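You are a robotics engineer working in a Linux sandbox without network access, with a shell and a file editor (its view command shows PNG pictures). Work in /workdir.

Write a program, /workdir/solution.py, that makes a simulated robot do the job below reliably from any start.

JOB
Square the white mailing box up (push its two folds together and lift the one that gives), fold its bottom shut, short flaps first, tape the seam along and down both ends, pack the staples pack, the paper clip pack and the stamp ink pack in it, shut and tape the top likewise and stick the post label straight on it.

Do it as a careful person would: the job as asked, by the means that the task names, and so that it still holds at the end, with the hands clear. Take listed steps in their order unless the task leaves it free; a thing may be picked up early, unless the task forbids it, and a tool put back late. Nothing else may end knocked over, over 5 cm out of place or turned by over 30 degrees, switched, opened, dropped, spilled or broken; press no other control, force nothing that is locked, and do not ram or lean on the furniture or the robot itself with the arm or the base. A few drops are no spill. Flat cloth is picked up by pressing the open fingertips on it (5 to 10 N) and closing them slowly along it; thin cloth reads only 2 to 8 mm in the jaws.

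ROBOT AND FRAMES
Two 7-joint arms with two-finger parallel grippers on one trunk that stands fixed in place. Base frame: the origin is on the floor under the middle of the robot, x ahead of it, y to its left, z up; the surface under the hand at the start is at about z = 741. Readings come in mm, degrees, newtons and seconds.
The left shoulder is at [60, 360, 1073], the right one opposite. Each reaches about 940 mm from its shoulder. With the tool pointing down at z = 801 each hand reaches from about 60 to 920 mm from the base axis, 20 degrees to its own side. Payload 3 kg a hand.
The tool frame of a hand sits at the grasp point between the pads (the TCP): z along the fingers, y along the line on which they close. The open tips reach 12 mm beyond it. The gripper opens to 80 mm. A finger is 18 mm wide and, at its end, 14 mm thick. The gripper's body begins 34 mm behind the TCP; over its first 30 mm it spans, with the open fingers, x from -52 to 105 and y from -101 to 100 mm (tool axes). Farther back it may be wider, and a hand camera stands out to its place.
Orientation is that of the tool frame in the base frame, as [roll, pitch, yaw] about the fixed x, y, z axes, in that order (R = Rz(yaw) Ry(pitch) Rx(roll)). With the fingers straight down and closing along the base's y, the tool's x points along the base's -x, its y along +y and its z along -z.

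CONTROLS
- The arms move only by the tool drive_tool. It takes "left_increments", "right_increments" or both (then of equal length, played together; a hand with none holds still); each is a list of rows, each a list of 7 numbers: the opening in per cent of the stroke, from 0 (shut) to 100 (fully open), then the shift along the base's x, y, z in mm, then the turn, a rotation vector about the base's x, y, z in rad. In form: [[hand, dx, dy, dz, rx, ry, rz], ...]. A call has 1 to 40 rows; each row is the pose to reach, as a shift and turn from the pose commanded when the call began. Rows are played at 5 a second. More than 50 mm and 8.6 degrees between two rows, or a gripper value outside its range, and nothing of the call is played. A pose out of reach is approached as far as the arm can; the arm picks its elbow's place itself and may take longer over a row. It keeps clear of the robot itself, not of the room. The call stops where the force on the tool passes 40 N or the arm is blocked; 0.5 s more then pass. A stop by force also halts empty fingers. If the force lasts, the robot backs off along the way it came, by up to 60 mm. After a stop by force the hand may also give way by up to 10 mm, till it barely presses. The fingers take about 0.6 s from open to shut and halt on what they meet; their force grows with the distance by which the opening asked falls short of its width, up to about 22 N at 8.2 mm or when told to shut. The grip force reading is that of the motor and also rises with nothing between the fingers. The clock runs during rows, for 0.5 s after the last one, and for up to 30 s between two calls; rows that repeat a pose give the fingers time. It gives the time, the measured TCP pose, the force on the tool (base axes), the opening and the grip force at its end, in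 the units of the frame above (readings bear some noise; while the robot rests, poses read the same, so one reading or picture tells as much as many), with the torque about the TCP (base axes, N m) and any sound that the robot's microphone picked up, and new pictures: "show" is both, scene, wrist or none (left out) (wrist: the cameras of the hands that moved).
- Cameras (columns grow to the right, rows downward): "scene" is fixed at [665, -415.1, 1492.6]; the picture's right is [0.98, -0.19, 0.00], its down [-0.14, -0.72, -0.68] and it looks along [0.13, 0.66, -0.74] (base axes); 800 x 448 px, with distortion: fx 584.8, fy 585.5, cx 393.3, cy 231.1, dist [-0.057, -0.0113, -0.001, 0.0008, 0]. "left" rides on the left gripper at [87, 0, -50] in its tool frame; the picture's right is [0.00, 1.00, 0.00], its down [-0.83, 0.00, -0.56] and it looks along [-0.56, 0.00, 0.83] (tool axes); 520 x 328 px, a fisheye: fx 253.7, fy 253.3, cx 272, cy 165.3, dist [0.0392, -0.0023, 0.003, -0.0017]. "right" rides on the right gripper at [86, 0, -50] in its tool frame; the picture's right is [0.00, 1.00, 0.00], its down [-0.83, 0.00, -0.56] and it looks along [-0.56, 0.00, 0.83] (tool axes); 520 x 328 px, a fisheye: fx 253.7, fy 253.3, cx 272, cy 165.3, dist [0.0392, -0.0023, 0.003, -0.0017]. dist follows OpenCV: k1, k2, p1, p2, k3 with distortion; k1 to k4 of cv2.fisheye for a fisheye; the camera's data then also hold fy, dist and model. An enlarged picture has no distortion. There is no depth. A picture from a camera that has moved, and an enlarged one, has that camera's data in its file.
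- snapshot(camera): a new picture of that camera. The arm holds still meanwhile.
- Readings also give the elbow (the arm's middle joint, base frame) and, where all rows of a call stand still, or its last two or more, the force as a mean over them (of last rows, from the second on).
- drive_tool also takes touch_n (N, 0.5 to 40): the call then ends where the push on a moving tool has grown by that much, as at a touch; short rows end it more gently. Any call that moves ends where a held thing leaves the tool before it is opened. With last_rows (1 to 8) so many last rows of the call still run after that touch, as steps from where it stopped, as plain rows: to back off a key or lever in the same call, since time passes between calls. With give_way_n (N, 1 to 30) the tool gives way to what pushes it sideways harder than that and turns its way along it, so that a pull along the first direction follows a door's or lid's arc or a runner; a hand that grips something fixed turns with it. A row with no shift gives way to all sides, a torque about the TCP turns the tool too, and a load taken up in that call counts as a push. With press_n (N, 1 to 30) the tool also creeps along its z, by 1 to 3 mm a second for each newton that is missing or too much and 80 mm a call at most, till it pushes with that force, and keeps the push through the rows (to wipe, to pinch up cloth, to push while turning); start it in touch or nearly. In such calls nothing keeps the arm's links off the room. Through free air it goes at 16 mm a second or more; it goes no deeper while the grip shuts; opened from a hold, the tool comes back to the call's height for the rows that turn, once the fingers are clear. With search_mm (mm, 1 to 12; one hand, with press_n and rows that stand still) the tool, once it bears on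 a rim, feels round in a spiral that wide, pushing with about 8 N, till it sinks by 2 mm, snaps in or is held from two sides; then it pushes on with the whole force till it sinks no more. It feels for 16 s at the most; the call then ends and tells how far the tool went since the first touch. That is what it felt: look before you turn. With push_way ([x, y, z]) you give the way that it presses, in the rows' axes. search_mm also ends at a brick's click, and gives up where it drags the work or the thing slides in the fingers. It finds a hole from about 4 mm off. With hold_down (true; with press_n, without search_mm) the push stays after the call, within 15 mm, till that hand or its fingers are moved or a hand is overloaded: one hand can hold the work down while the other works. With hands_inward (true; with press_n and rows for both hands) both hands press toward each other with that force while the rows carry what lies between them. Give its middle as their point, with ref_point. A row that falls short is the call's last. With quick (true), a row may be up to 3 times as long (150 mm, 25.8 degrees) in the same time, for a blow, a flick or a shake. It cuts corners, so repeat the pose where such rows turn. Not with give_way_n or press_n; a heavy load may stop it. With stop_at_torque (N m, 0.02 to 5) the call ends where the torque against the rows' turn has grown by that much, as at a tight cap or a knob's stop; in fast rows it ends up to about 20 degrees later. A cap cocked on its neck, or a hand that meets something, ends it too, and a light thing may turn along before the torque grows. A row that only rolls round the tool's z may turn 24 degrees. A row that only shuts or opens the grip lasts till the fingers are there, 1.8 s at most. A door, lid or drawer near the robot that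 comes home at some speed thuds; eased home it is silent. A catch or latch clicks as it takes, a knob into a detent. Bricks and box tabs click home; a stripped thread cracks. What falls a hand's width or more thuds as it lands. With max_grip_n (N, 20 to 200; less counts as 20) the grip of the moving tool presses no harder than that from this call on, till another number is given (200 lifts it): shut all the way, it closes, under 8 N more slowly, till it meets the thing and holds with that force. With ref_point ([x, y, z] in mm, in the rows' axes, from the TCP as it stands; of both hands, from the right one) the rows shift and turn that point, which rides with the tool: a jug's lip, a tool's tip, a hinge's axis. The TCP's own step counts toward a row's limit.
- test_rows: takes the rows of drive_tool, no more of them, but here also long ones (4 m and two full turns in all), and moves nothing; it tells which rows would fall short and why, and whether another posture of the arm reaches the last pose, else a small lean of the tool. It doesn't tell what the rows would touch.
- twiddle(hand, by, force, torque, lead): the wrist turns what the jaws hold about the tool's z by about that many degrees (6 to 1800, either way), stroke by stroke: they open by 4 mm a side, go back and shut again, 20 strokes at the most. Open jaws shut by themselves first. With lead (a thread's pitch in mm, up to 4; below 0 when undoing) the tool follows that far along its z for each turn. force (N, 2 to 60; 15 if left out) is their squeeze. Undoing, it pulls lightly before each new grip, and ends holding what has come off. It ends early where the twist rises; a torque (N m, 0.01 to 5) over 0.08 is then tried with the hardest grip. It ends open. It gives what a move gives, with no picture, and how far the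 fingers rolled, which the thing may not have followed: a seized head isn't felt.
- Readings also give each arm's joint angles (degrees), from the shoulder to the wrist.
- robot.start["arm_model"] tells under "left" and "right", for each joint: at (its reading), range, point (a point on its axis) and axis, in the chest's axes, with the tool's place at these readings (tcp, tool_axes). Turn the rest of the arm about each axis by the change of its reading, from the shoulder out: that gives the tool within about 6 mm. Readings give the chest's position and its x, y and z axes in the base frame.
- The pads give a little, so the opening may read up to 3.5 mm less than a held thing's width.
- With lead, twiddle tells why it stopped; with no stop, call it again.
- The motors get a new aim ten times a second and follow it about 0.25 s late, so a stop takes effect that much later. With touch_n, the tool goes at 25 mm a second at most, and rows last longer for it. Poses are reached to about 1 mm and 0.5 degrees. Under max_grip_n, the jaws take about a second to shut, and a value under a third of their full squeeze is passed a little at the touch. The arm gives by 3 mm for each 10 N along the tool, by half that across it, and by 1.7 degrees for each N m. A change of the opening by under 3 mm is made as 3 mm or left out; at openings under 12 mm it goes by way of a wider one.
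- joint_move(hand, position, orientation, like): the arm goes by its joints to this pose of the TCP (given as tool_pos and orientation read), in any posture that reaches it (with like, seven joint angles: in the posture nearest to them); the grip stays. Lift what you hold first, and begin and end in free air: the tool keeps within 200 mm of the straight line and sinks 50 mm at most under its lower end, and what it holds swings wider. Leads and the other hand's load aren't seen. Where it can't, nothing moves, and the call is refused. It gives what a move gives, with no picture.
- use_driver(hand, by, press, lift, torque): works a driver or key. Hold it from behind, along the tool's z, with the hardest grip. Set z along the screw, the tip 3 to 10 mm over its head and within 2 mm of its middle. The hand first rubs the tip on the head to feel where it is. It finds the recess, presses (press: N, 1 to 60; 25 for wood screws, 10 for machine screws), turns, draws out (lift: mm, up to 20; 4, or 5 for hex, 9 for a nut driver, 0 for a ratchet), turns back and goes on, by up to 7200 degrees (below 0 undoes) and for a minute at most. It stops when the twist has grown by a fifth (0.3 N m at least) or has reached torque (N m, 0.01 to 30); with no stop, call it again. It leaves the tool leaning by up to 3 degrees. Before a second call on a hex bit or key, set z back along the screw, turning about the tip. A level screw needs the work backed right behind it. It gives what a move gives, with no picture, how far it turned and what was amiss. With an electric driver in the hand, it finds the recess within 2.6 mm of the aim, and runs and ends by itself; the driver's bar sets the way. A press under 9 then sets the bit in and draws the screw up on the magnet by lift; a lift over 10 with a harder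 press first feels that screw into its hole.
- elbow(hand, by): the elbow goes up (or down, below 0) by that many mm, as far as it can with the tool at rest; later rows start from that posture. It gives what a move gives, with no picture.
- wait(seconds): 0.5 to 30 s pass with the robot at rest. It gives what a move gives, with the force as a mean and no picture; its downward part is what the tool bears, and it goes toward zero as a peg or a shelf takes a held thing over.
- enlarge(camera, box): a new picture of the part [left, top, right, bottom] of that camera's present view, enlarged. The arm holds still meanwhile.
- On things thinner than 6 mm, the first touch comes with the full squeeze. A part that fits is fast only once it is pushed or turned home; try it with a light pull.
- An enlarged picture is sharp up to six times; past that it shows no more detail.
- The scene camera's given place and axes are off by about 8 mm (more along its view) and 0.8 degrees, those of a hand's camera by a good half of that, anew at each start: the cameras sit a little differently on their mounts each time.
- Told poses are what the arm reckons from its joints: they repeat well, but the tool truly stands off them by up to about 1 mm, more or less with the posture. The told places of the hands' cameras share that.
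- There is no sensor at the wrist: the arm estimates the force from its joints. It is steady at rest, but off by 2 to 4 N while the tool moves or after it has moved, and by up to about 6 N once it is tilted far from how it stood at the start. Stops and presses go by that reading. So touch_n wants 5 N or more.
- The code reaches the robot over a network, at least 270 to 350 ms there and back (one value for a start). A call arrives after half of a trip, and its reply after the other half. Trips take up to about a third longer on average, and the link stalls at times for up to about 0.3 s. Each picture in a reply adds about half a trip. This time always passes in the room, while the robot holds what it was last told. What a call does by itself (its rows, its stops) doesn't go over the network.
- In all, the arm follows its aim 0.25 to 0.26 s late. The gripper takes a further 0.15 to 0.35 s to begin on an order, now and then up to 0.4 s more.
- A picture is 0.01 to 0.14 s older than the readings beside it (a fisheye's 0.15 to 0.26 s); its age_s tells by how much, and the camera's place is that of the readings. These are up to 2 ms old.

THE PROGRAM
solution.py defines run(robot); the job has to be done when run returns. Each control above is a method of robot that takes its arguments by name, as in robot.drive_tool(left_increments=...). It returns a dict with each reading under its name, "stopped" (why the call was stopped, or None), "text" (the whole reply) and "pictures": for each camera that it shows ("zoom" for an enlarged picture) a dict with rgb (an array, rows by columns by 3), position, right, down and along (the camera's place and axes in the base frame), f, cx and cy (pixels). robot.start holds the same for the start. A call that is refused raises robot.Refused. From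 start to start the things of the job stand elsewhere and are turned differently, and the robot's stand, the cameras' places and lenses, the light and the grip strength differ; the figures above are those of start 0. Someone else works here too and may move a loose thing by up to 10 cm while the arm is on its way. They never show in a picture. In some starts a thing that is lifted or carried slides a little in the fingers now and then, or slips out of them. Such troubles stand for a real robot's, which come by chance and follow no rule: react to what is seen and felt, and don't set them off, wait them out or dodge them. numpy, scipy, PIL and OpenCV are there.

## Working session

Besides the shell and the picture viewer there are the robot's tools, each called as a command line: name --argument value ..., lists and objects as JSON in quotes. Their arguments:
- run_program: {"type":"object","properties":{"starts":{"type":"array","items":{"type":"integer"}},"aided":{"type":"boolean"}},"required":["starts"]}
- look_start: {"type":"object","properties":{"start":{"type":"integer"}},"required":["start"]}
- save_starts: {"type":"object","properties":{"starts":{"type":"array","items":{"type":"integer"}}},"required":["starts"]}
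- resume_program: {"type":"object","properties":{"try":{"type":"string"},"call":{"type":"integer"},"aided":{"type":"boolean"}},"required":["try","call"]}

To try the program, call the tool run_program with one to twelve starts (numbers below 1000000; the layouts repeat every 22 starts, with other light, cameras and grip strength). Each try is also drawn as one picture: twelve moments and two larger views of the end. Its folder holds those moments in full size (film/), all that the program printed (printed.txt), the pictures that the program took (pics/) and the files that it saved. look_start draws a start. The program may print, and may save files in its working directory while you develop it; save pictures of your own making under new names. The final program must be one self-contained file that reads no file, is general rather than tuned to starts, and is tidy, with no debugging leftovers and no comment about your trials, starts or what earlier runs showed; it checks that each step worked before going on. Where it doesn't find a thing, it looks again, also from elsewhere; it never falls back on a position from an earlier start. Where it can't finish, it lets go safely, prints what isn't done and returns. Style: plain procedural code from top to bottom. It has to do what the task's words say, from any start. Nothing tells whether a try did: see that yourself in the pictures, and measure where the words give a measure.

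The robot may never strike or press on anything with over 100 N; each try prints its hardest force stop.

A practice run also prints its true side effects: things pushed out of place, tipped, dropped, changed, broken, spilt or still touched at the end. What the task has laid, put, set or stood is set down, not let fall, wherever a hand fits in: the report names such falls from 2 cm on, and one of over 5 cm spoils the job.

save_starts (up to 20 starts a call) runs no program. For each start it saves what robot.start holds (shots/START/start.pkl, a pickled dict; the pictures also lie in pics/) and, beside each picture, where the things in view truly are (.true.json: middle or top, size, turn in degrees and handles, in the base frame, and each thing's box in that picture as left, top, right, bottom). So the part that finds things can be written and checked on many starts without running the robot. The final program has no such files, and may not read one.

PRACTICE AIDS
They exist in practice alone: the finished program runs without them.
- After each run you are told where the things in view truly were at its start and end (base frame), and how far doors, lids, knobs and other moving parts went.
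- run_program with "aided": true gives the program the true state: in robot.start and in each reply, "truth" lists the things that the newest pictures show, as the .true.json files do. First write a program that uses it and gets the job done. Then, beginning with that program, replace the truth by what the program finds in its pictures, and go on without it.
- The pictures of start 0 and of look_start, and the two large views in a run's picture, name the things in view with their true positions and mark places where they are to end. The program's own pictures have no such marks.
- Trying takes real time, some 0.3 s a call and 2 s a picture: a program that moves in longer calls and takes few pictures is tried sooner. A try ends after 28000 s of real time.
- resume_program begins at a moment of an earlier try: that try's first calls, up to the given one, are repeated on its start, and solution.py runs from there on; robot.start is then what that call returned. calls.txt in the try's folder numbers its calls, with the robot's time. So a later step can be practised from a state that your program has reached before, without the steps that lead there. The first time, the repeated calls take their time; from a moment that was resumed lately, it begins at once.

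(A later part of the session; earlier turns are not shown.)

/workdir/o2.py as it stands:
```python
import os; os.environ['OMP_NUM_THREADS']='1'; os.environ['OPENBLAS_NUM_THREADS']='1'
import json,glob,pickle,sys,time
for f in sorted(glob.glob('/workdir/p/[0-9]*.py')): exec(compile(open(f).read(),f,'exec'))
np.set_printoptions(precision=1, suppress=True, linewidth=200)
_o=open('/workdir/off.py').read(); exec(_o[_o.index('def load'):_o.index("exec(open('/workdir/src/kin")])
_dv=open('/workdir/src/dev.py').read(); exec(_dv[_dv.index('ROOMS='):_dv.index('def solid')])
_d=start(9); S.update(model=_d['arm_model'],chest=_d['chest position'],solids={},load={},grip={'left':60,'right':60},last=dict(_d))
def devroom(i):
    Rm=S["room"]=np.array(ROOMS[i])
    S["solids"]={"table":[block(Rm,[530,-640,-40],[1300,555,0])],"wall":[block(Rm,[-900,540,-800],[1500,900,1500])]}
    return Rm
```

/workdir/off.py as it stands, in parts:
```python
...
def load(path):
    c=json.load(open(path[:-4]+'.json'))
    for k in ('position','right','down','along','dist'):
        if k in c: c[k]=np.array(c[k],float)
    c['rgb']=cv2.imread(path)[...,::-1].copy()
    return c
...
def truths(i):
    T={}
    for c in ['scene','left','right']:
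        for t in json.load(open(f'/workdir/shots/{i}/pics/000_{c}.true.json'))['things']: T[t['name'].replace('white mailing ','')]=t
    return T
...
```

```bash
cd /workdir && grep -n "def project" -A22 src/base.py; cut -c1-200 src/dev.py; cat off.py; cat exp/c.py
```

```text
134:def project(cam, P):
135-    """Pixels of base-frame points."""
136-    q = (np.asarray(P, float) - cam["position"]) @ np.array([cam["right"], cam["down"], cam["along"]]).T
137-    k = cam.get("dist")
138-    if k is not None and cam.get("model") == "fisheye":
139-        r = np.hypot(q[..., 0], q[..., 1]) + 1e-9
140-        t = np.arctan2(r, q[..., 2])
141-        s = t * (1 + k[0] * t**2 + k[1] * t**4 + k[2] * t**6 + k[3] * t**8) / r
142-        s = np.where(t > 1.45, 1e3, s)
143-        u, v = q[..., 0] * s, q[..., 1] * s
144-    else:
145-        depth = np.maximum(q[..., 2], 1e-3)
146-        u, v = q[..., 0] / depth, q[..., 1] / depth
147-        if k is not None:
148-            r2 = np.minimum(u * u + v * v, 1.5)
149-            s = 1 + k[0] * r2 + k[1] * r2**2 + k[4] * r2**3
150-            u, v = (u * s + 2 * k[2] * u * v + k[3] * (r2 + 2 * u * u),
151-                    v * s + k[2] * (r2 + 2 * v * v) + 2 * k[3] * u * v)
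152-    return np.stack([cam["cx"] + cam["f"] * u, cam["cy"] + cam.get("fy", cam["f"]) * v], -1)


# ---- DEV ----
import json, pickle
np.set_printoptions(precision=1, suppress=True, linewidth=200)
KEYS = ("clock", "left_", "right_", "chest")
def extra(reply):
    return " | ".join(l for l in reply["text"].split("\n") if not l.startswith(KEYS) and "joints allow" not in l and "so far" not in l).replace("the force on the tool changed by as much as was asked; 
def st(tag="", hands=HANDS):
    r = S["last"]
    print(tag, "t%.0f" % r["clock"], " ".join("%s %s F%s w%.1f" % (h[0].upper(), np.array(r[h + "_tool_pos"]), force(h), width(h)) for h in hands), extra(r)[:300])
def truth():
    S.setdefault("T", {})
    for t in S["last"].get("truth") or []:
        S["T"][t["name"].replace("white mailing ", "")] = t
    return S["T"]
def snap(cam="scene"):
    r = note(S["robot"].snapshot(camera=cam)); truth()
    return r["pictures"][cam]
def zoom(cam, box):
    r = note(S["robot"].enlarge(camera=cam, box=[int(b) for b in box])); truth()
    return r["pictures"]["zoom"]
def angles():
    return " ".join("%s=%g" % ("".join(w[:2] if w in ("back","bottom") else w[0] for w in t["name"].split()[3:]), t["now"]) for t in sorted(S["last"].get("truth") or [], key=lambda t: t["name"].split(
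def look_pose(target, along, dist, xdir):
    along=unit(along); y=unit(np.cross(along,xdir)); xx=np.cross(y,along)
    z=0.83*along+0.56*xx
    T=tool([0,0,0],z,xx)
    T[:3,3]=np.array(target)-dist*along-T[:3,:3]@np.array([87,0,-50])
    return T
def zat(cam,p,w=60):
    c=S["robot"].start["pictures"]["scene"] if cam=="scene" and "scene" in S["robot"].start["pictures"] else S.get("scn") if cam=="scene" else None
    if c is None and cam=="scene": c=S["scn"]=snap()
    if c is None:
        T=measured(cam); R=T[:3,:3]
        c=dict(position=at(T,[87,0,-50]),right=R[:,1],down=R@[-.83,0,-.56],along=R@[-.56,0,.83],f=253.7,cx=266,cy=165,dist=np.array([0.039,0,0,0]),model="fisheye")
    u,v=project(c,p); W,H=(800,448) if cam=="scene" else (520,328); h=w*0.56 if cam=="scene" else w
    u=np.clip(u,w,W-w); v=np.clip(v,h,H-h)
    return zoom(cam,[u-w,v-h,u+w,v+h])
LOG=[]
def logged(robot):
    f=robot.drive_tool
    class P:
        def __getattr__(s,k): return getattr(robot,k)
        def drive_tool(s,**k):
            q0={h:S["last"][h+"_joint angles"] for h in HANDS}; A={h:S["aim"][h].copy() for h in HANDS}
            r=f(**k); LOG.append((q0,A,k,{h:r[h+"_joint angles"] for h in HANDS},r["stopped"],extra(r))); pickle.dump(LOG,open("log.pkl","wb"))
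            return r
    return P()
MODEL={'left': {'at': [5.45, -10.42, 5.67, 128.36, 1.16, 62.03, 10.53], 'range': [[-164.0, 164.0], [-99.0, 99.0], [-164.0, 164.0], [6.0, 174.0], [-164.0, 164.0], [-33.0, 179.0], [-209.0, 119.0]], 'poi
_begin=begin
def begin(robot):
    _begin(logged(robot)); S["model"]=S["model"] or MODEL


ROOMS=[[[0.9703, -0.2419, 0.0, -56.6369], [0.2419, 0.9703, 0.0, 63.3614], [0.0, 0.0, 1.0, 741.0], [0.0, 0.0, 0.0, 1.0]], [[0.9848, 0.1736, 0.0, -29.6324], [-0.1736, 0.9848, 0.0, -16.689], [0.0, 0.0, 1
def solid(name,T,lo,hi):
    lo,hi=np.array(lo,float),np.array(hi,float); S["solids"][name]=(T@frame((lo+hi)/2),(hi-lo)/2)
def devroom(i):
    Rm=S["room"]=np.array(ROOMS[i])
    solid("table",Rm,[530,-640,-40],[1300,555,0]); solid("wall",Rm,[-900,540,-800],[1500,900,1500]); solid("leaflet",Rm,[955,-210,0],[1150,210,260])
    solid("packs",Rm,[760,165,0],[930,355,44])
import json,glob,pickle,sys,os
exec(open('/workdir/src/base.py').read())
np.set_printoptions(precision=1, suppress=True, linewidth=200)
def load(path):
    c=json.load(open(path[:-4]+'.json'))
    for k in ('position','right','down','along','dist'):
        if k in c: c[k]=np.array(c[k],float)
    c['rgb']=cv2.imread(path)[...,::-1].copy()
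    return c
def pic(run,n):
    return load(glob.glob('/workdir/runs/%03d_*/pics/%03d_*.png'%(run,n))[0])
def ortho(cam,T,x0,x1,y0,y1,s=1):
    xs=np.arange(x0,x1,1/s); ys=np.arange(y1,y0,-1/s)
    G=np.stack(list(np.meshgrid(xs,ys))+[np.zeros((len(ys),len(xs)))],-1)
    uv=project(cam,at(T,G)).astype(np.float32)
    return cv2.remap(cam['rgb'],uv[...,0],uv[...,1],cv2.INTER_LINEAR)
def grid(m,x0,x1,y0,y1,s,d=20):
    m=m.copy()
    for x in range(int(np.ceil(x0/d))*d,x1,d):
        u=int((x-x0)*s); m[::4,u]=(255,255,0); cv2.putText(m,str(x),(u+2,12),0,0.35,(255,255,0),1)
    for y in range(int(np.ceil(y0/d))*d+d,y1,d):
        v=int((y1-y)*s); m[v,::4]=(255,255,0); cv2.putText(m,str(y),(2,v-2),0,0.35,(255,255,0),1)
    return m
def show(m,name='a'): cv2.imwrite('/workdir/v/%s.png'%name,m[...,::-1] if m.ndim==3 else m)
def truths(i):
    T={}
    for c in ['scene','left','right']:
        for t in json.load(open(f'/workdir/shots/{i}/pics/000_{c}.true.json'))['things']: T[t['name'].replace('white mailing ','')]=t
    return T
def start(i): return pickle.load(open(f'/workdir/shots/{i}/start.pkl','rb'))
exec(open('/workdir/src/kin.py').read())
_d=start(9); S.update(model=_d['arm_model'],chest=_d['chest position'])

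_dv=open('/workdir/src/dev.py').read(); exec(_dv[_dv.index('ROOMS='):])
S.update(solids={},load={},grip={'left':60,'right':60},last=dict(_d))
def clamp(c,a,half,rho,t=15):
    "a: unit from right hand to left hand"
    out={}
    for h,s in (("left",1),("right",-1)):
        T=tool([0,0,0],-s*a*np.cos(np.radians(t))-Z*np.sin(np.radians(t)),Z-s*a)
        T=shifted(T,c+s*half*a-at(T,[9,0,12]))
        out[h]=turned(T,a,rho,c)
    return out
def seq(ps): return {h:[p[h] for p in ps] for h in HANDS}
def rep(tag,cam="scene"):
    s=extra(S["last"]); S["T"]={}; snap(cam); T=truth(); b=T.get("box",{})
    print(tag,"FL",force("left"),"FR",force("right"),angles(),b.get("centre"),b.get("yaw"),b.get("tilt"),s[:140])
def dev9():
    devroom(9); solid("gun",frame([636,-424,739],rot(Z,-84)),[-154,-63,0],[154,63,58]); solid("feeder",frame([883,-334,739]),[-85,-60,0],[60,60,76])
def flap(c,a,half,hz,phi,r,t,pre=0):
    out={}
    for h,s in (("left",1),("right",-1)):
        o=s*a; f=np.radians(phi)
        T=tool([0,0,0],-o*np.cos(np.radians(t))-Z*np.sin(np.radians(t)),Z-o)
        p=c+half*o+hz*Z+r*(-o*np.sin(f)+Z*np.cos(f))+(1.5-pre)*(o*np.cos(f)+Z*np.sin(f))
        out[h]=shifted(T,p-at(T,[-9,0,12]))
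    return out
HG=tool([-182,33,0],-Z,-X)
GUNBALLS=np.array([(0,0,0,32),(-40,15,0,38),(-106,60,0,60),(-230,33,0,20),(-280,33,0,20)],float)
def carry(): S["load"]["right"]=np.c_[at(inv(HG),GUNBALLS[:,:3]),GUNBALLS[:,3]]
def gun(B,x,z,tilt):
    u=-Z*np.cos(np.radians(tilt))+X*np.sin(np.radians(tilt))
    return B@frame([x,0,z],np.column_stack([u,np.cross(-Y,u),-Y]))@HG
def gp(B): return at(inv(B),at(measured("right")@inv(HG),[0,0,0]))
def gs(B,tag=""):
    r=S["last"]; G=inv(B)@measured("right")@inv(HG); C=inv(B)@S["aim"]["right"]@inv(HG); tl=lambda G: np.degrees(np.arctan2(G[0,0],-G[2,0]))
    print(tag,"cmd",C[:3,3],"%.0f"%tl(C),"is",G[:3,3],"%.1f"%tl(G),"F",force("right")@B[:3,:3],"T",np.round(np.array(r["right_ft_torque"])@B[:3,:3]*1000).astype(int),"w",width("right"),r["right_finger_force"],extra(r)[:80])
```

```bash
cd /workdir && for e in 5 6 9 10 11 13 14 16; do echo "#### e$e"; cat exp/e$e.py; done
```

```text
#### e5
def run(robot):
    begin(robot)
    b=truth()["box"]; c=np.array(b["centre"]); zt=b["foot_top_z"][0]+0.3; c[2]=zt
    e=rot(Z,b["yaw"])@X; n=np.cross(Z,e)
    d=lambda deg: np.array([np.cos(np.radians(deg)),np.sin(np.radians(deg))])
    def hand(p,tilt,side,k,x):
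        T=tool([0,0,0],-side*e*np.sin(np.radians(tilt))-Z*np.cos(np.radians(tilt)),x)
        return shifted(T,c+p[0]*e+p[1]*Z-at(T,k))
    def rep(tag):
        s=extra(S["last"]); snap("scene"); T=truth(); B=np.array([e,Z]).T
        print(tag,"FL",force("left")@B,"FR",force("right")@B,angles()[-20:], "R",(at(measured("right"),[0,0,12])-c)@B, "C",(np.array(T["box back wall"]["pivot"])-c)@B,T["box"]["centre"],T["box"]["yaw"],s[:100])
    S["grip"]={"left":50,"right":50}
    L=lambda p,t=0: hand((p[0]-18*np.cos(np.radians(t)),p[1]),t,-1,[9,0,12],-e); R=lambda p,t=0: hand(p,t,1,[9,0,12],-e)
    move(left=L((-125,150)),right=R((268,150)))
    move(left=L((-120,1)),right=R((266,1)),step=20)
    move(left=L((-110+13,1)),right=R((260-13,1)),step=4); rep("in")
    Bp=np.array([110,3.]); 
    C=lambda th,pre: R(Bp+150*d(th)+[-pre,-7-th/20])
    ks=((6,13,0),(12,10,0),(20,7,0),(30,5,0),(40,4,0),(50,3,6),(60,2,14),(72,1,24))
    move(left=[L((-110+pre,1),t) for th,pre,t in ks],right=[C(th,pre) for th,pre,t in ks],step=5); rep(72)
    ks=((60,1,14),(50,0,6),(40,0,0),(30,-1,0),(22,-4,0),(20,-15,0))
    move(left=[L((-110+max(pre,0),1),t) for th,pre,t in ks],right=[C(th,pre) for th,pre,t in ks],step=12); rep("back")
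    th0=truth()["box left wall"]["now"]
    V=lambda th,x,z,t=20: hand(Bp+150*d(th)+[x-37.6,3+z],t,1,[0,20,12],-n)
    go("right",shifted(S["aim"]["right"],60*Z)); S["grip"]["right"]=40
    go("right",[V(th0,15,50),V(th0,15,2)],step=20); rep("V")
    ks=((30,-3,2,0),(40,-4,2,0),(50,-4,2,6),(60,-3,1,14),(70,-2,-2,22),(78,-2,-9,27))
    move(left=[L((-108,1),k[3]) for k in ks],right=[V(*k[:3]) for k in ks],step=6); rep(78)
    move(left=[L((-116,1),27),L((-124,1),27)],right=[V(84,-1,-11),V(90,0,-11)],step=4); rep(90)
    go("left",[L((-160,40),27),L((-330,200),10)]); rep("left off")
    for ks in (((100,1,-10,18),(110,2,-7,10),(120,3,-5,3)),((130,3,-3,0),(138,3,-3,0),(145,3,-2,0)),((135,3,-1,0),(120,3,0,0),(110,3,1,0),(100,3,3,0),(95,3,30,0))):
        go("right",[V(*k) for k in ks],step=6); rep(ks[-1][0])
#### e6
def run(robot):
    begin(robot); dev9(); S["grip"]={"left":60,"right":60}
    zt=739.3; a=-rot(Z,-101)@X; c=np.array([710.5,-2.5,zt+95]); n=np.cross(a,Z)
    solid("box",frame([710.5,-2.5,zt],rot(Z,-101)),[-113,-126,0],[113,126,156])
    H=lambda g: 95*np.cos(np.radians(g))+125.5*np.sin(np.radians(g))
    c1=np.array([680,0,zt])
    P=lambda g,up: (1-g/90)*np.array([c[0],c[1],zt])+g/90*c1+(H(g)+up)*Z
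    pre=[clamp(c+40*Z,a,170,-45),clamp(c,a,135,-45)]
    roll=[clamp(P(g,5),a,108,g-45) for g in range(0,95,5)]+[clamp(P(90,0),a,108,45)]
    post=[clamp(P(90,0),a,135,45),clamp(P(90,40),a,170,45)]
    for h in HANDS[::-1]: travel(h,seq(pre+roll+post)[h])
    move(**pre[1],step=20); rep("pre")
    move(**clamp(c,a,113-5,-45),step=5); rep("clamp")
    move(**seq(roll[:10]),step=15,turn=6); rep(45)
    move(**seq(roll[10:]),step=15,turn=6); rep(90)
    move(**post[0],step=5); move(**post[1]); rep("rel")
#### e9
def run(robot):
    begin(robot); dev9(); S["grip"]={"left":80,"right":80}
    zt=739.3; a=-rot(Z,-101)@X; c=np.array([663.7,3.5,865.]); n=np.cross(a,Z)
    solid("box",frame(c,rot(Z,-101)),[-113,-79,-126],[113,79,126])
    move(left=shifted(S["aim"]["left"],40*a),right=shifted(S["aim"]["right"],-40*a))
    def P(d,hh,t=15):
        out={}
        for h,s in (("left",1),("right",-1)):
            o=s*a
            T=tool([0,0,0],-o*np.sin(np.radians(t))-Z*np.cos(np.radians(t)),-n)
            out[h]=shifted(T,c+(111.5-d)*o+(47+hh)*Z-at(T,[0,-40*s,12]))
        return out
    pol=lambda f,r: (r*np.sin(np.radians(f)),r*np.cos(np.radians(f)))
    way=[P(-50,60),P(-25,48),P(0,42),P(15,28),P(24,10),P(26,-5),P(26,-18),P(20,-28)]
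    for h in HANDS: travel(h,seq(way)[h])
    move(**seq(way[1:4]),step=6); rep(45)
    move(**seq(way[4:6]),step=6); rep(90)
    back=[P(24,-24),P(28,-5),P(26,20)]
    for f,hold in ((152,0),(152,15),(162,0),(170,0)):
        move(**seq(way[5:]+[P(*pol(f,35),t=15 if f<165 else 10)]),step=5); rep(f)
        if hold: note(robot.wait(seconds=hold))
        move(**seq(back),step=8); rep("rel")
#### e10
def run(robot):
    begin(robot); dev9(); S["grip"]={"left":80,"right":80}
    zt=739.3; a=-rot(Z,-100)@X; c=np.array([662.6,3.5,865.]); n=np.cross(a,Z)
    solid("box",frame(c,rot(Z,-100)),[-113,-79,-126],[113,79,126])
    move(left=shifted(S["aim"]["left"],90*Z),right=shifted(S["aim"]["right"],90*Z)); S["grip"]["right"]=30; go("right",S["aim"]["right"]); travel("left",tool([600,280,1000],-Z,-Y))
    B0=frame(c,rot(Z,79.3)); c1=np.array([655,-13,865.]); B1=frame(c1)
    G=tool([0,-77,110],-Z,-X)
    way=[shifted(B0@G,60*Z)]+[between(B0,B1,t)@G for t in np.linspace(0,1,10)]
    travel("right",way); go("right",way[1],step=15); print(grip("right",0)); go("right",way[2:],step=20,turn=6); grip("right",30); go("right",shifted(way[-1],60*Z)); rep("yaw")
    solid("box",B1,[-113,-79,-126],[113,79,126])
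    P=lambda *k: flap(c1,Y,77,50.5,*k)
    S["grip"]={"left":70,"right":70}
    way=[P(0,50,28,-40),P(0,50,28,-10)]+[P(f,50-f/9,28,f/30) for f in range(15,91,15)]
    for h in HANDS[::-1]: travel(h,seq(way)[h])
    move(**seq(way[1:5]),step=6); rep(45)
    move(**seq(way[5:]),step=6); rep(90); note(robot.wait(seconds=30))
    move(**seq([P(70,42,28),P(50,45,28),P(20,50,28),P(20,50,28,-60)]),step=8); rep("rel")
#### e11
def run(robot):
    begin(robot); dev9(); S["grip"]={"left":60,"right":45}
    B=frame([658,-13,917.])
    solid("box",B,[-113,-79,-178],[113,79,45])
    move(left=shifted(S["aim"]["left"],40*Z),right=shifted(S["aim"]["right"],40*Z))
    G=frame([636,-424,768],rot(Z,-84))@frame([141.5,-50.5,0])
    travel("right",[shifted(G@HG,100*Z),G@HG]); go("right",G@HG,step=20); print(grip("right",0)); del S["solids"]["gun"]; carry()
    go("right",shifted(G@HG,150*Z),step=20)
    L=lambda h,t=10: B@tool([-50,0,h+13.4],rot(Y,-t)@-Z,-X)
    travel("left",[L(80),L(0)]); go("left",L(45),step=15); go("left",L(-14),step=6); rep("hold")
    way=[gun(B,160,-55,0),gun(B,125,-55,0),gun(B,125,12,0),gun(B,0,12,20),gun(B,-125,12,55),gun(B,-125,-55,55)]
    travel("right",way); rep("ready"); snap("left"); snap("right")
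#### e13
def run(robot):
    begin(robot); dev9(); S["grip"]={"left":60,"right":0}
    B=frame([658,-15,917.])
    solid("box",B,[-113,-79,-178],[113,79,0]); del S["solids"]["gun"]; carry()
    go("left",shifted(S["aim"]["left"],-14*Z),step=4); rep("hold")
    for x in (132,128,126,125,124):
        go("right",gun(B,x,-62,0),step=3); gs(B)
    for x,z in ((124,-50),(123,-50),(123,-38),(122,-38),(122,-26),(121,-26),(120,-26),(118,-26),(116,-26),(114,-26),(111,-26),(108,-26),(104,-26),(100,-26),(110,-26),(116,-26),(120,-26),(124,-26),(130,-26),(150,-26)):
        go("right",gun(B,x,z,0),step=3); gs(B)
    snap("right")
#### e14
def run(robot):
    begin(robot); dev9(); S["grip"]={"left":80,"right":0}
    B=frame([658,-15,917.])
    solid("box",B,[-113,-79,-178],[113,79,0]); del S["solids"]["gun"]; carry()
    S["aim"]["right"]=gun(frame([658,-13,917.]),40,5,0)
    arc=lambda a,r,t: gun(B,-113-r*np.cos(np.radians(a)),r*np.sin(np.radians(a)),t)
    for w in ([gun(B,-40,5,8)],[gun(B,-108,6,10)],[arc(90,8,12)],[arc(67,10,25)],[arc(45,11,40)],[arc(22,10,52)],[arc(0,8,58)],[gun(B,-119,-30,58)],[gun(B,-119,-60,58)],[gun(B,-119,-60,45)],[gun(B,-119,-60,38)],[gun(B,-119,-60,31)],[gun(B,-119,-60,24)]):
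        go("right",w,step=5,turn=3); gs(B)
    rep(""); snap("right")
#### e16
def run(robot):
    begin(robot); dev9(); S["grip"]={"left":80,"right":0}
    zt=739.3; B=frame([659,-14,917.])
    solid("box",B,[-113,-79,-178],[113,79,0]); g=S["solids"].pop("gun"); carry()
    G=frame([636,-424,768],rot(Z,-84))@frame([141.5,-50.5,0])
    travel("right",[shifted(G@HG,100*Z),G@HG]); go("right",[shifted(G@HG,20*Z)],step=20); go("right",shifted(G@HG,0*Z),step=5); st(); grip("right",45); S["load"]={}
    go("right",shifted(G@HG,120*Z)); S["solids"]["gun"]=g
    S["grip"]={"left":60,"right":60}; move(left=S["aim"]["left"],right=S["aim"]["right"])
    for c0,c1,r0,lo,hi in (([659,-14,126],[680,-14,114],-45,[-113,-79,-126],[113,79,52]),([657,-14,114],[650,-14,75],-60,[-103,-79,-113],[75,79,113])):
        c0,c1=np.array(c0,float),np.array(c1,float); c=c0+zt*Z
        solid("box",frame(c),lo,hi)
        P=lambda g,up: np.r_[(c0+(c1-c0)*g/90)[:2],zt+up+c0[2]*np.cos(np.radians(g))+c1[2]*np.sin(np.radians(g))]
        pre=[clamp(c+40*Z,Y,135,r0),clamp(c,Y,100,r0)]
        roll=[clamp(P(g,6),Y,73.5,g+r0) for g in range(0,95,5)]+[clamp(P(90,0),Y,73.5,r0+90)]
        post=[clamp(P(90,0),Y,100,r0+90),clamp(P(90,40),Y,135,r0+90)]
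        for h in HANDS[::-1]: travel(h,seq(pre+roll+post)[h])
        move(**pre[1],step=20)
        move(**clamp(c,Y,73.5,r0),step=5); rep("clamp")
        move(**seq(roll),step=15,turn=6); rep(90)
        move(**post[0],step=5); move(**post[1]); rep("rel")
```

```bash
cd /workdir && for e in 12 17 18 20 21; do echo "#### e$e"; cat exp/e$e.py; done; python3 -c "
import json
for o in json.load(open('shots/9/pics/000_scene.true.json')): print(o)" | cut -c1-400; ls shots/9 shots/9/pics
```

```text
#### e12
def run(robot):
    begin(robot); dev9(); S["grip"]={"left":60,"right":0}
    B=frame([658,-13,917.])
    solid("box",B,[-113,-79,-178],[113,79,0]); del S["solids"]["gun"]; carry()
    way=[gun(B,135,60,10),gun(B,140,-55,0),gun(B,125,-55,0),gun(B,125,12,0),gun(B,0,12,20),gun(B,-125,12,55),gun(B,-125,-55,55)]
    travel("right",way); rep("ready")
    go("right",[gun(B,140,20,0),way[1]],step=20); snap("right")
    print(go("right",gun(B,118,-55,0),step=3,touch_n=5)); st("touch"); print(at(inv(B),at(measured("right")@inv(HG),[0,0,0]))); rep("wall"); snap("left"); snap("right")
    print(list(truth()))
#### e17
def run(robot):
    begin(robot); dev9(); S["grip"]={"left":70,"right":70}
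    zt=739.3; B=frame([648.5,-14.3,zt],rot(Z,-1.5))
    solid("box",B,[-113,-79,0],[113,79,178])
    def P(f,r,t=15,pre=0):
        out={}
        for h,s in (("left",1),("right",-1)):
            o=s*Y; a=np.radians(f)
            T=tool([0,0,0],-o*np.sin(np.radians(t))-Z*np.cos(np.radians(t)),o)
            out[h]=B@shifted(T,77*o+102.5*Z+r*(o*np.sin(a)+Z*np.cos(a))+(1.5-pre)*(-o*np.cos(a)+Z*np.sin(a))-at(T,[9,0,12]))
        return out
    way=[P(0,100,pre=-18),P(0,48,pre=-18)]+[P(f,48,pre=2) for f in (15,30,45,60,75,90,105)]
    for h in HANDS: travel(h,seq(way)[h])
    move(**way[1],step=15); move(**seq(way[2:]),step=8); rep("spread"); note(robot.wait(seconds=5))
    move(**seq([P(f,48) for f in (90,75,60,45,30)]+[P(10,100)]),step=10); rep("rel")
    travel("right",tool([480,-260,1020],-Z,-X))
    del S["solids"]["packs"]
    for name,p,yaw,size,y,side,z in (("staples pack",(779,320),-85,(75,45,35),35,1,3),("paper clip pack",(869,321),-95,(65,48,30),-39,-1,3),("stamp ink pack",(826,226),-1,(70,36,36),35,1,38)):
        S["grip"]["left"]=size[1]+24; go("left",S["aim"]["left"])
        G=tool([-6,0,size[2]-6],rot(Y,-30)@-Z,X)
        put=B@frame([0,y,z],rot(Z,90*side))@G
        opts=[frame([*p,zt+8],rot(Z,yaw+k))@G for k in (0,180)]
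        rooms=[posture("left",[shifted(o,80*Z),o])[1] for o in opts]; print(rooms)
        o=opts[np.argmax(rooms)]
        travel("left",[shifted(o,80*Z),o]); go("left",o,step=20); print(grip("left",0)); go("left",shifted(o,100*Z)); st()
        S["load"]["left"]=[(0,0,10,42)]
        travel("left",[shifted(put,190*Z),put]); go("left",shifted(put,60*Z),step=20); rep("60"); go("left",shifted(put,25*Z),step=8); rep("25"); go("left",shifted(put,1*Z),step=5); rep("0"); print(S["T"].get(name,{}).get("centre")); snap("left")
        grip("left",size[1]+10); S["load"]={}; go("left",shifted(put,60*Z),step=10); go("left",shifted(put,190*Z)); snap("left"); print(S["T"].get(name,{}).get("centre"))
    rep("end")
#### e18
def run(robot):
    begin(robot); dev9(); S["grip"]={"left":70,"right":70}
    zt=739.3; B=frame([647,-14.7,zt],rot(Z,-1.5))
    solid("box",B,[-113,-79,0],[113,79,178]); solid("wings",B,[-113,-145,100],[113,145,140])
    move(left=shifted(S["aim"]["left"],[0,180,50]),right=shifted(S["aim"]["right"],40*Z))
    S["grip"]["right"]=30; go("right",S["aim"]["right"])
    B1=frame([650,10,zt],rot(Z,90)); G=tool([-111.5,0,158],-Z,Y)
    way=[shifted(B@G,60*Z)]+[between(B,B1,t)@G for t in np.linspace(0,1,10)]
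    travel("right",way); go("right",way[1],step=15); print(grip("right",0)); go("right",way[2:],step=20,turn=6); grip("right",30); go("right",shifted(way[-1],70*Z)); go("right",shifted(way[-1],[-60,-160,100])); rep("yaw")
    T=truth(); c=(np.array(T["box"]["centre"])+T["box back wall"]["centre"])/2; B=B1=frame([*c[:2],zt],rot(Z,T["box"]["yaw"]+1.2)); print(c)
    solid("box",B,[-113,-79,0],[113,79,100]); solid("wings",B,[-113,-145,100],[113,145,120])
    del S["solids"]["packs"]
    for name,p,yaw,size,y,off,t,z in (("paper clip pack",(869,321),-5,(48,65,30),48,-8,35,3),("staples pack",(779,320),95,(75,45,35),-19.5,26,20,3),("stamp ink pack",(826,226),-1,(70,36,36),3,5,27,38)):
        S["grip"]["left"]=min(80,size[1]+24); go("left",S["aim"]["left"])
        G=tool([off,0,size[2]-3],rot(Y,-t)@-Z,X)
        put=B@frame([0,-y,z],rot(Z,-90))@G
        o=frame([*p,zt+8],rot(Z,yaw))@G
        travel("left",[shifted(o,[-50,0,80]),o]); snap("left"); go("left",o,step=20); print(grip("left",0)); go("left",shifted(o,[0,0,50])); go("left",shifted(o,[-100,0,200])); st()
        S["load"]["left"]=[(0,0,10,42)]
        travel("left",[shifted(put,200*Z),put]); snap("left"); go("left",shifted(put,60*Z),step=20); go("left",shifted(put,25*Z),step=8); go("left",shifted(put,1*Z),step=5); rep("0"); print(S["T"].get(name,{}).get("centre"))
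        grip("left",size[1]+10); S["load"]={}; go("left",shifted(put,60*Z),step=10); go("left",shifted(put,190*Z)); snap("left"); print(S["T"].get(name,{}).get("centre"))
    go("left",shifted(S["aim"]["left"],170*Y))
    solid("box",B,[-113,-79,0],[113,79,178])
    S["grip"]={"left":80,"right":80}; move(left=S["aim"]["left"],right=S["aim"]["right"])
    c=B1[:3,3]+52*Z
    def P(d,hh,t=15):
        out={}
        for h,s in (("left",1),("right",-1)):
            o=s*Y
            T=tool([0,0,0],-o*np.sin(np.radians(t))-Z*np.cos(np.radians(t)),-X)
            out[h]=shifted(T,c+(111.5-d)*o+(47+hh)*Z-at(T,[0,-40*s,12]))
        return out
    pol=lambda f,r: (r*np.sin(np.radians(f)),r*np.cos(np.radians(f)))
    way=[P(-50,100),P(-25,48),P(0,42),P(15,28),P(24,10),P(26,-5),P(26,-18),P(20,-28),P(*pol(155,35))]
    for h in HANDS[::-1]: travel(h,seq(way)[h])
    move(**seq(way[1:]),step=6); rep(155); note(robot.wait(seconds=10))
    move(**seq([P(24,-24),P(28,-5),P(26,20),P(0,90)]),step=8); rep("rel")
#### e20
def run(robot):
    begin(robot); dev9(); S["grip"]={"left":50,"right":30}
    zt=739.3; B=frame([659,-14,917.])
    solid("box",B,[-113,-79,-178],[113,79,0]); go("right",S["aim"]["right"])
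    Lb=frame([800,-331.3,814.3],rot(Z,-2)); solid("feeder",Lb,[24,-60,-75],[142,60,0])
    def P(x,z,e=35):
        T=tool([0,0,0],rot(Y,e)@X,Y); return Lb@shifted(T,[x,0,z]-at(T,[0,0,12]))
    travel("right",[P(-30,60),P(-20,0),P(14,0)]); go("right",P(-20,0),step=15); snap("right"); go("right",P(14,0),step=8); st("in",["right"]); snap("right")
    grip("right",10); st("10",["right"]); snap("right"); grip("right",0); st("shut",["right"]); snap("right")
    for k in ((12,5),(10,15),(5,30),(0,60),(-20,120)):
        go("right",P(*k),step=4); st(k,["right"]); snap("right"); print(truth().get("post label"))
#### e21
def run(robot):
    begin(robot); dev9(); S["grip"]={"left":50,"right":30}
    zt=739.3; B=frame([659,-14,917.])
    solid("box",B,[-113,-79,-178],[113,79,0]); go("right",S["aim"]["right"])
    Lb=frame([800,-331.3,814.3],rot(Z,-2)); solid("feeder",Lb,[24,-60,-75],[142,60,0])
    def P(x,z,e=35,k=0):
        T=tool([0,0,0],rot(Y,e)@X,-Y); return Lb@shifted(T,[x,0,z]-at(T,[0,0,12+k]))
    def say(k): 
        s=extra(S["last"]); snap("right"); l=truth()["post label"]; print(k,force("left"),force("right"),width("right"),at(inv(Lb),l["centre"]),l["yaw"],l["tilt"],l["foot_top_z"],s)
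    travel("right",[P(-30,60),P(-20,0),P(14,0)]); go("right",P(-20,0),step=15); go("right",P(13,0),step=8)
    grip("right",14); go("right",P(16,12),step=4); grip("right",0); say("shut")
    go("right",[P(10,30),P(0,60),P(-20,120)],step=8); say("up")
    Lb=B@frame([0,42,0])
    A=lambda a: P(50-66*np.cos(np.radians(a)),66*np.sin(np.radians(a)),50,20.5)
    way=[shifted(A(60),40*Z)]+[A(a) for a in range(60,-1,-10)]
    travel("right",way); go("right",way[1:],step=5); say("down")
    def L(h,t=35,yaw=0):
        T=tool([0,0,0],rot(X,-t)@-Z,Y); T=turned(T,Z,yaw,0*Z); k=[9,32*np.sign(-T[0,1]),12]
        return Lb@shifted(T,[33,18,h]-at(T,k))
    sol=S["solids"]; S["solids"]={}
    for t in (25,35,42):
        for yaw in (0,-20,-40):
            q,r=posture("left",[L(0,t,yaw)]); print(t,yaw,"%.0f"%r,clearance("left",q))
    S["solids"]=sol
    travel("left",[shifted(L(40,35,-20),60*Y),L(0,35,-20)]); go("left",[L(15,35,-20),L(-7,35,-20)],step=6); say("press"); snap("left")
    grip("right",10); say("open")
    T=S["aim"]["right"]
    for d in (4,8,12,20,35): go("right",T@frame([0,0,-d]),step=2); say(d)
    snap("left")
time_s
things
shots/9:
pics
start.pkl

shots/9/pics:
000_left.json
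000_left.png
000_left.true.json
000_right.json
000_right.png
000_right.true.json
000_scene.json
000_scene.png
000_scene.true.json
```

View /workdir/start0/pics/000_scene.png

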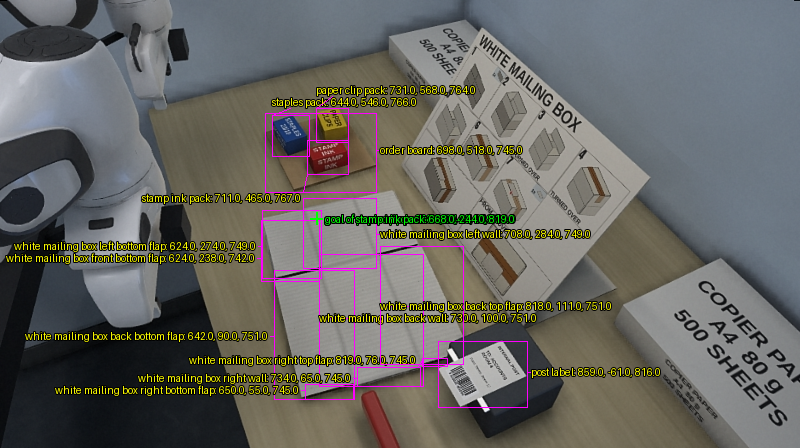

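```bash
cd /workdir && python3 -c "
exec(open('o2.py').read())
T=truths(9)
for k,o in T.items():
    if 'flap' in k and 'left bottom' not in k: continue
    print(o)
print(list(T))
" | cut -c1-420; ls runs | tail -5; ls runs/050*; ls runs/041*/pics | wc -l; python3 - <<'E'
import cv2,numpy as np
ims=[]
for i in (9,3,7,12):
    a=cv2.imread(f'/workdir/shots/{i}/pics/000_scene.png'); b=cv2.imread(f'/workdir/shots/{i}/pics/000_left.png'); c=cv2.imread(f'/workdir/shots/{i}/pics/000_right.png')
    a=cv2.resize(a,(586,328)); ims.append(np.hstack([a,b[::-1,::-1],c[::-1,::-1]]))
cv2.imwrite('/workdir/v/a.png',np.vstack(ims))
E
```

```text
{'name': 'white mailing box', 'centre': [712.0, 3.0, 740.0], 'size': [220.0, 101.0, 4.0], 'yaw': -101.0, 'tilt': 0, 'foot_top_z': [739.0, 742.0]}
{'name': 'staples pack', 'centre': [779.0, 320.0, 764.0], 'size': [75.0, 45.0, 35.0], 'yaw': -85.0, 'tilt': 0, 'foot_top_z': [747.0, 782.0], 'box': [496, 173, 530, 201]}
{'name': 'white mailing box inside', 'top': [669.0, 11.0, 817.0], 'size': [208.0, 138.0], 'yaw': -101.0}
{'name': 'paper clip pack', 'centre': [869.0, 321.0, 762.0], 'size': [65.0, 48.0, 30.0], 'yaw': -95.0, 'tilt': 0, 'foot_top_z': [747.0, 777.0], 'box': [482, 200, 512, 227]}
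{'name': 'stamp ink pack', 'centre': [826.0, 226.0, 765.0], 'size': [70.0, 36.0, 36.0], 'yaw': -1.0, 'tilt': 0, 'foot_top_z': [747.0, 783.0], 'box': [464, 186, 496, 222]}
{'name': 'post label', 'centre': [850.0, -333.0, 814.0], 'size': [60.0, 100.0, 0.0], 'yaw': -92.0, 'tilt': 0, 'foot_top_z': [813.0, 815.0], 'box': [208, 220, 246, 257]}
{'name': 'white mailing box back wall', 'centre': [684.0, -144.0, 750.0], 'moves': 'turns', 'axis': [-0.98, 0.19, 0.0], 'pivot': [663.0, -252.0, 748.0], 'now': 178.0, 'shut_open': [90.0, 0.0], 'box': [267, 97, 412, 178]}
{'name': 'red tape gun', 'centre': [636.0, -424.0, 768.0], 'size': [307.0, 125.0, 58.0], 'yaw': -84.0, 'tilt': 0, 'foot_top_z': [739.0, 797.0], 'handles': [[609.0, -333.0, 768.0]], 'box': [62, 80, 260, 165]}
{'name': 'white mailing box left bottom flap', 'centre': [636.0, 54.0, 747.0], 'handles': [[602.0, 36.0, 748.0]], 'moves': 'turns', 'axis': [-0.19, -0.98, 0.03], 'pivot': [673.0, 46.0, 747.0], 'now': 0.0, 'shut_open': [90.0, 0.0], 'box': [408, 86, 486, 147]}
{'name': 'label feeder', 'centre': [883.0, -334.0, 776.0], 'size': [120.0, 118.0, 75.0], 'yaw': -92.0, 'tilt': 0, 'foot_top_z': [739.0, 814.0], 'box': [194, 204, 264, 268]}
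{'name': 'white mailing box left wall', 'centre': [719.0, 37.0, 747.0], 'moves': 'turns', 'axis': [-0.98, 0.19, 0.0], 'pivot': [705.0, -36.0, 748.0], 'now': 2.0, 'shut_open': [90.0, 0.0], 'box': [387, 128, 467, 186]}
{'name': 'order board', 'centre': [825.0, 281.0, 743.0], 'size': [190.0, 170.0, 8.0], 'yaw': -89.0, 'tilt': 0, 'foot_top_z': [739.0, 747.0], 'box': [449, 167, 528, 226]}
['box', 'staples pack', 'box inside', 'paper clip pack', 'stamp ink pack', 'post label', 'box back bottom flap', 'box back wall', 'red tape gun', 'box back top flap', 'box left bottom flap', 'box front bottom flap', 'label feeder', 'box left wall', 'order board']
046_start9
047_start9
048_start9
049_start9
050_start9
calls.txt
film
film.png
log.pkl
pics
printed.txt
solution.py
14
```

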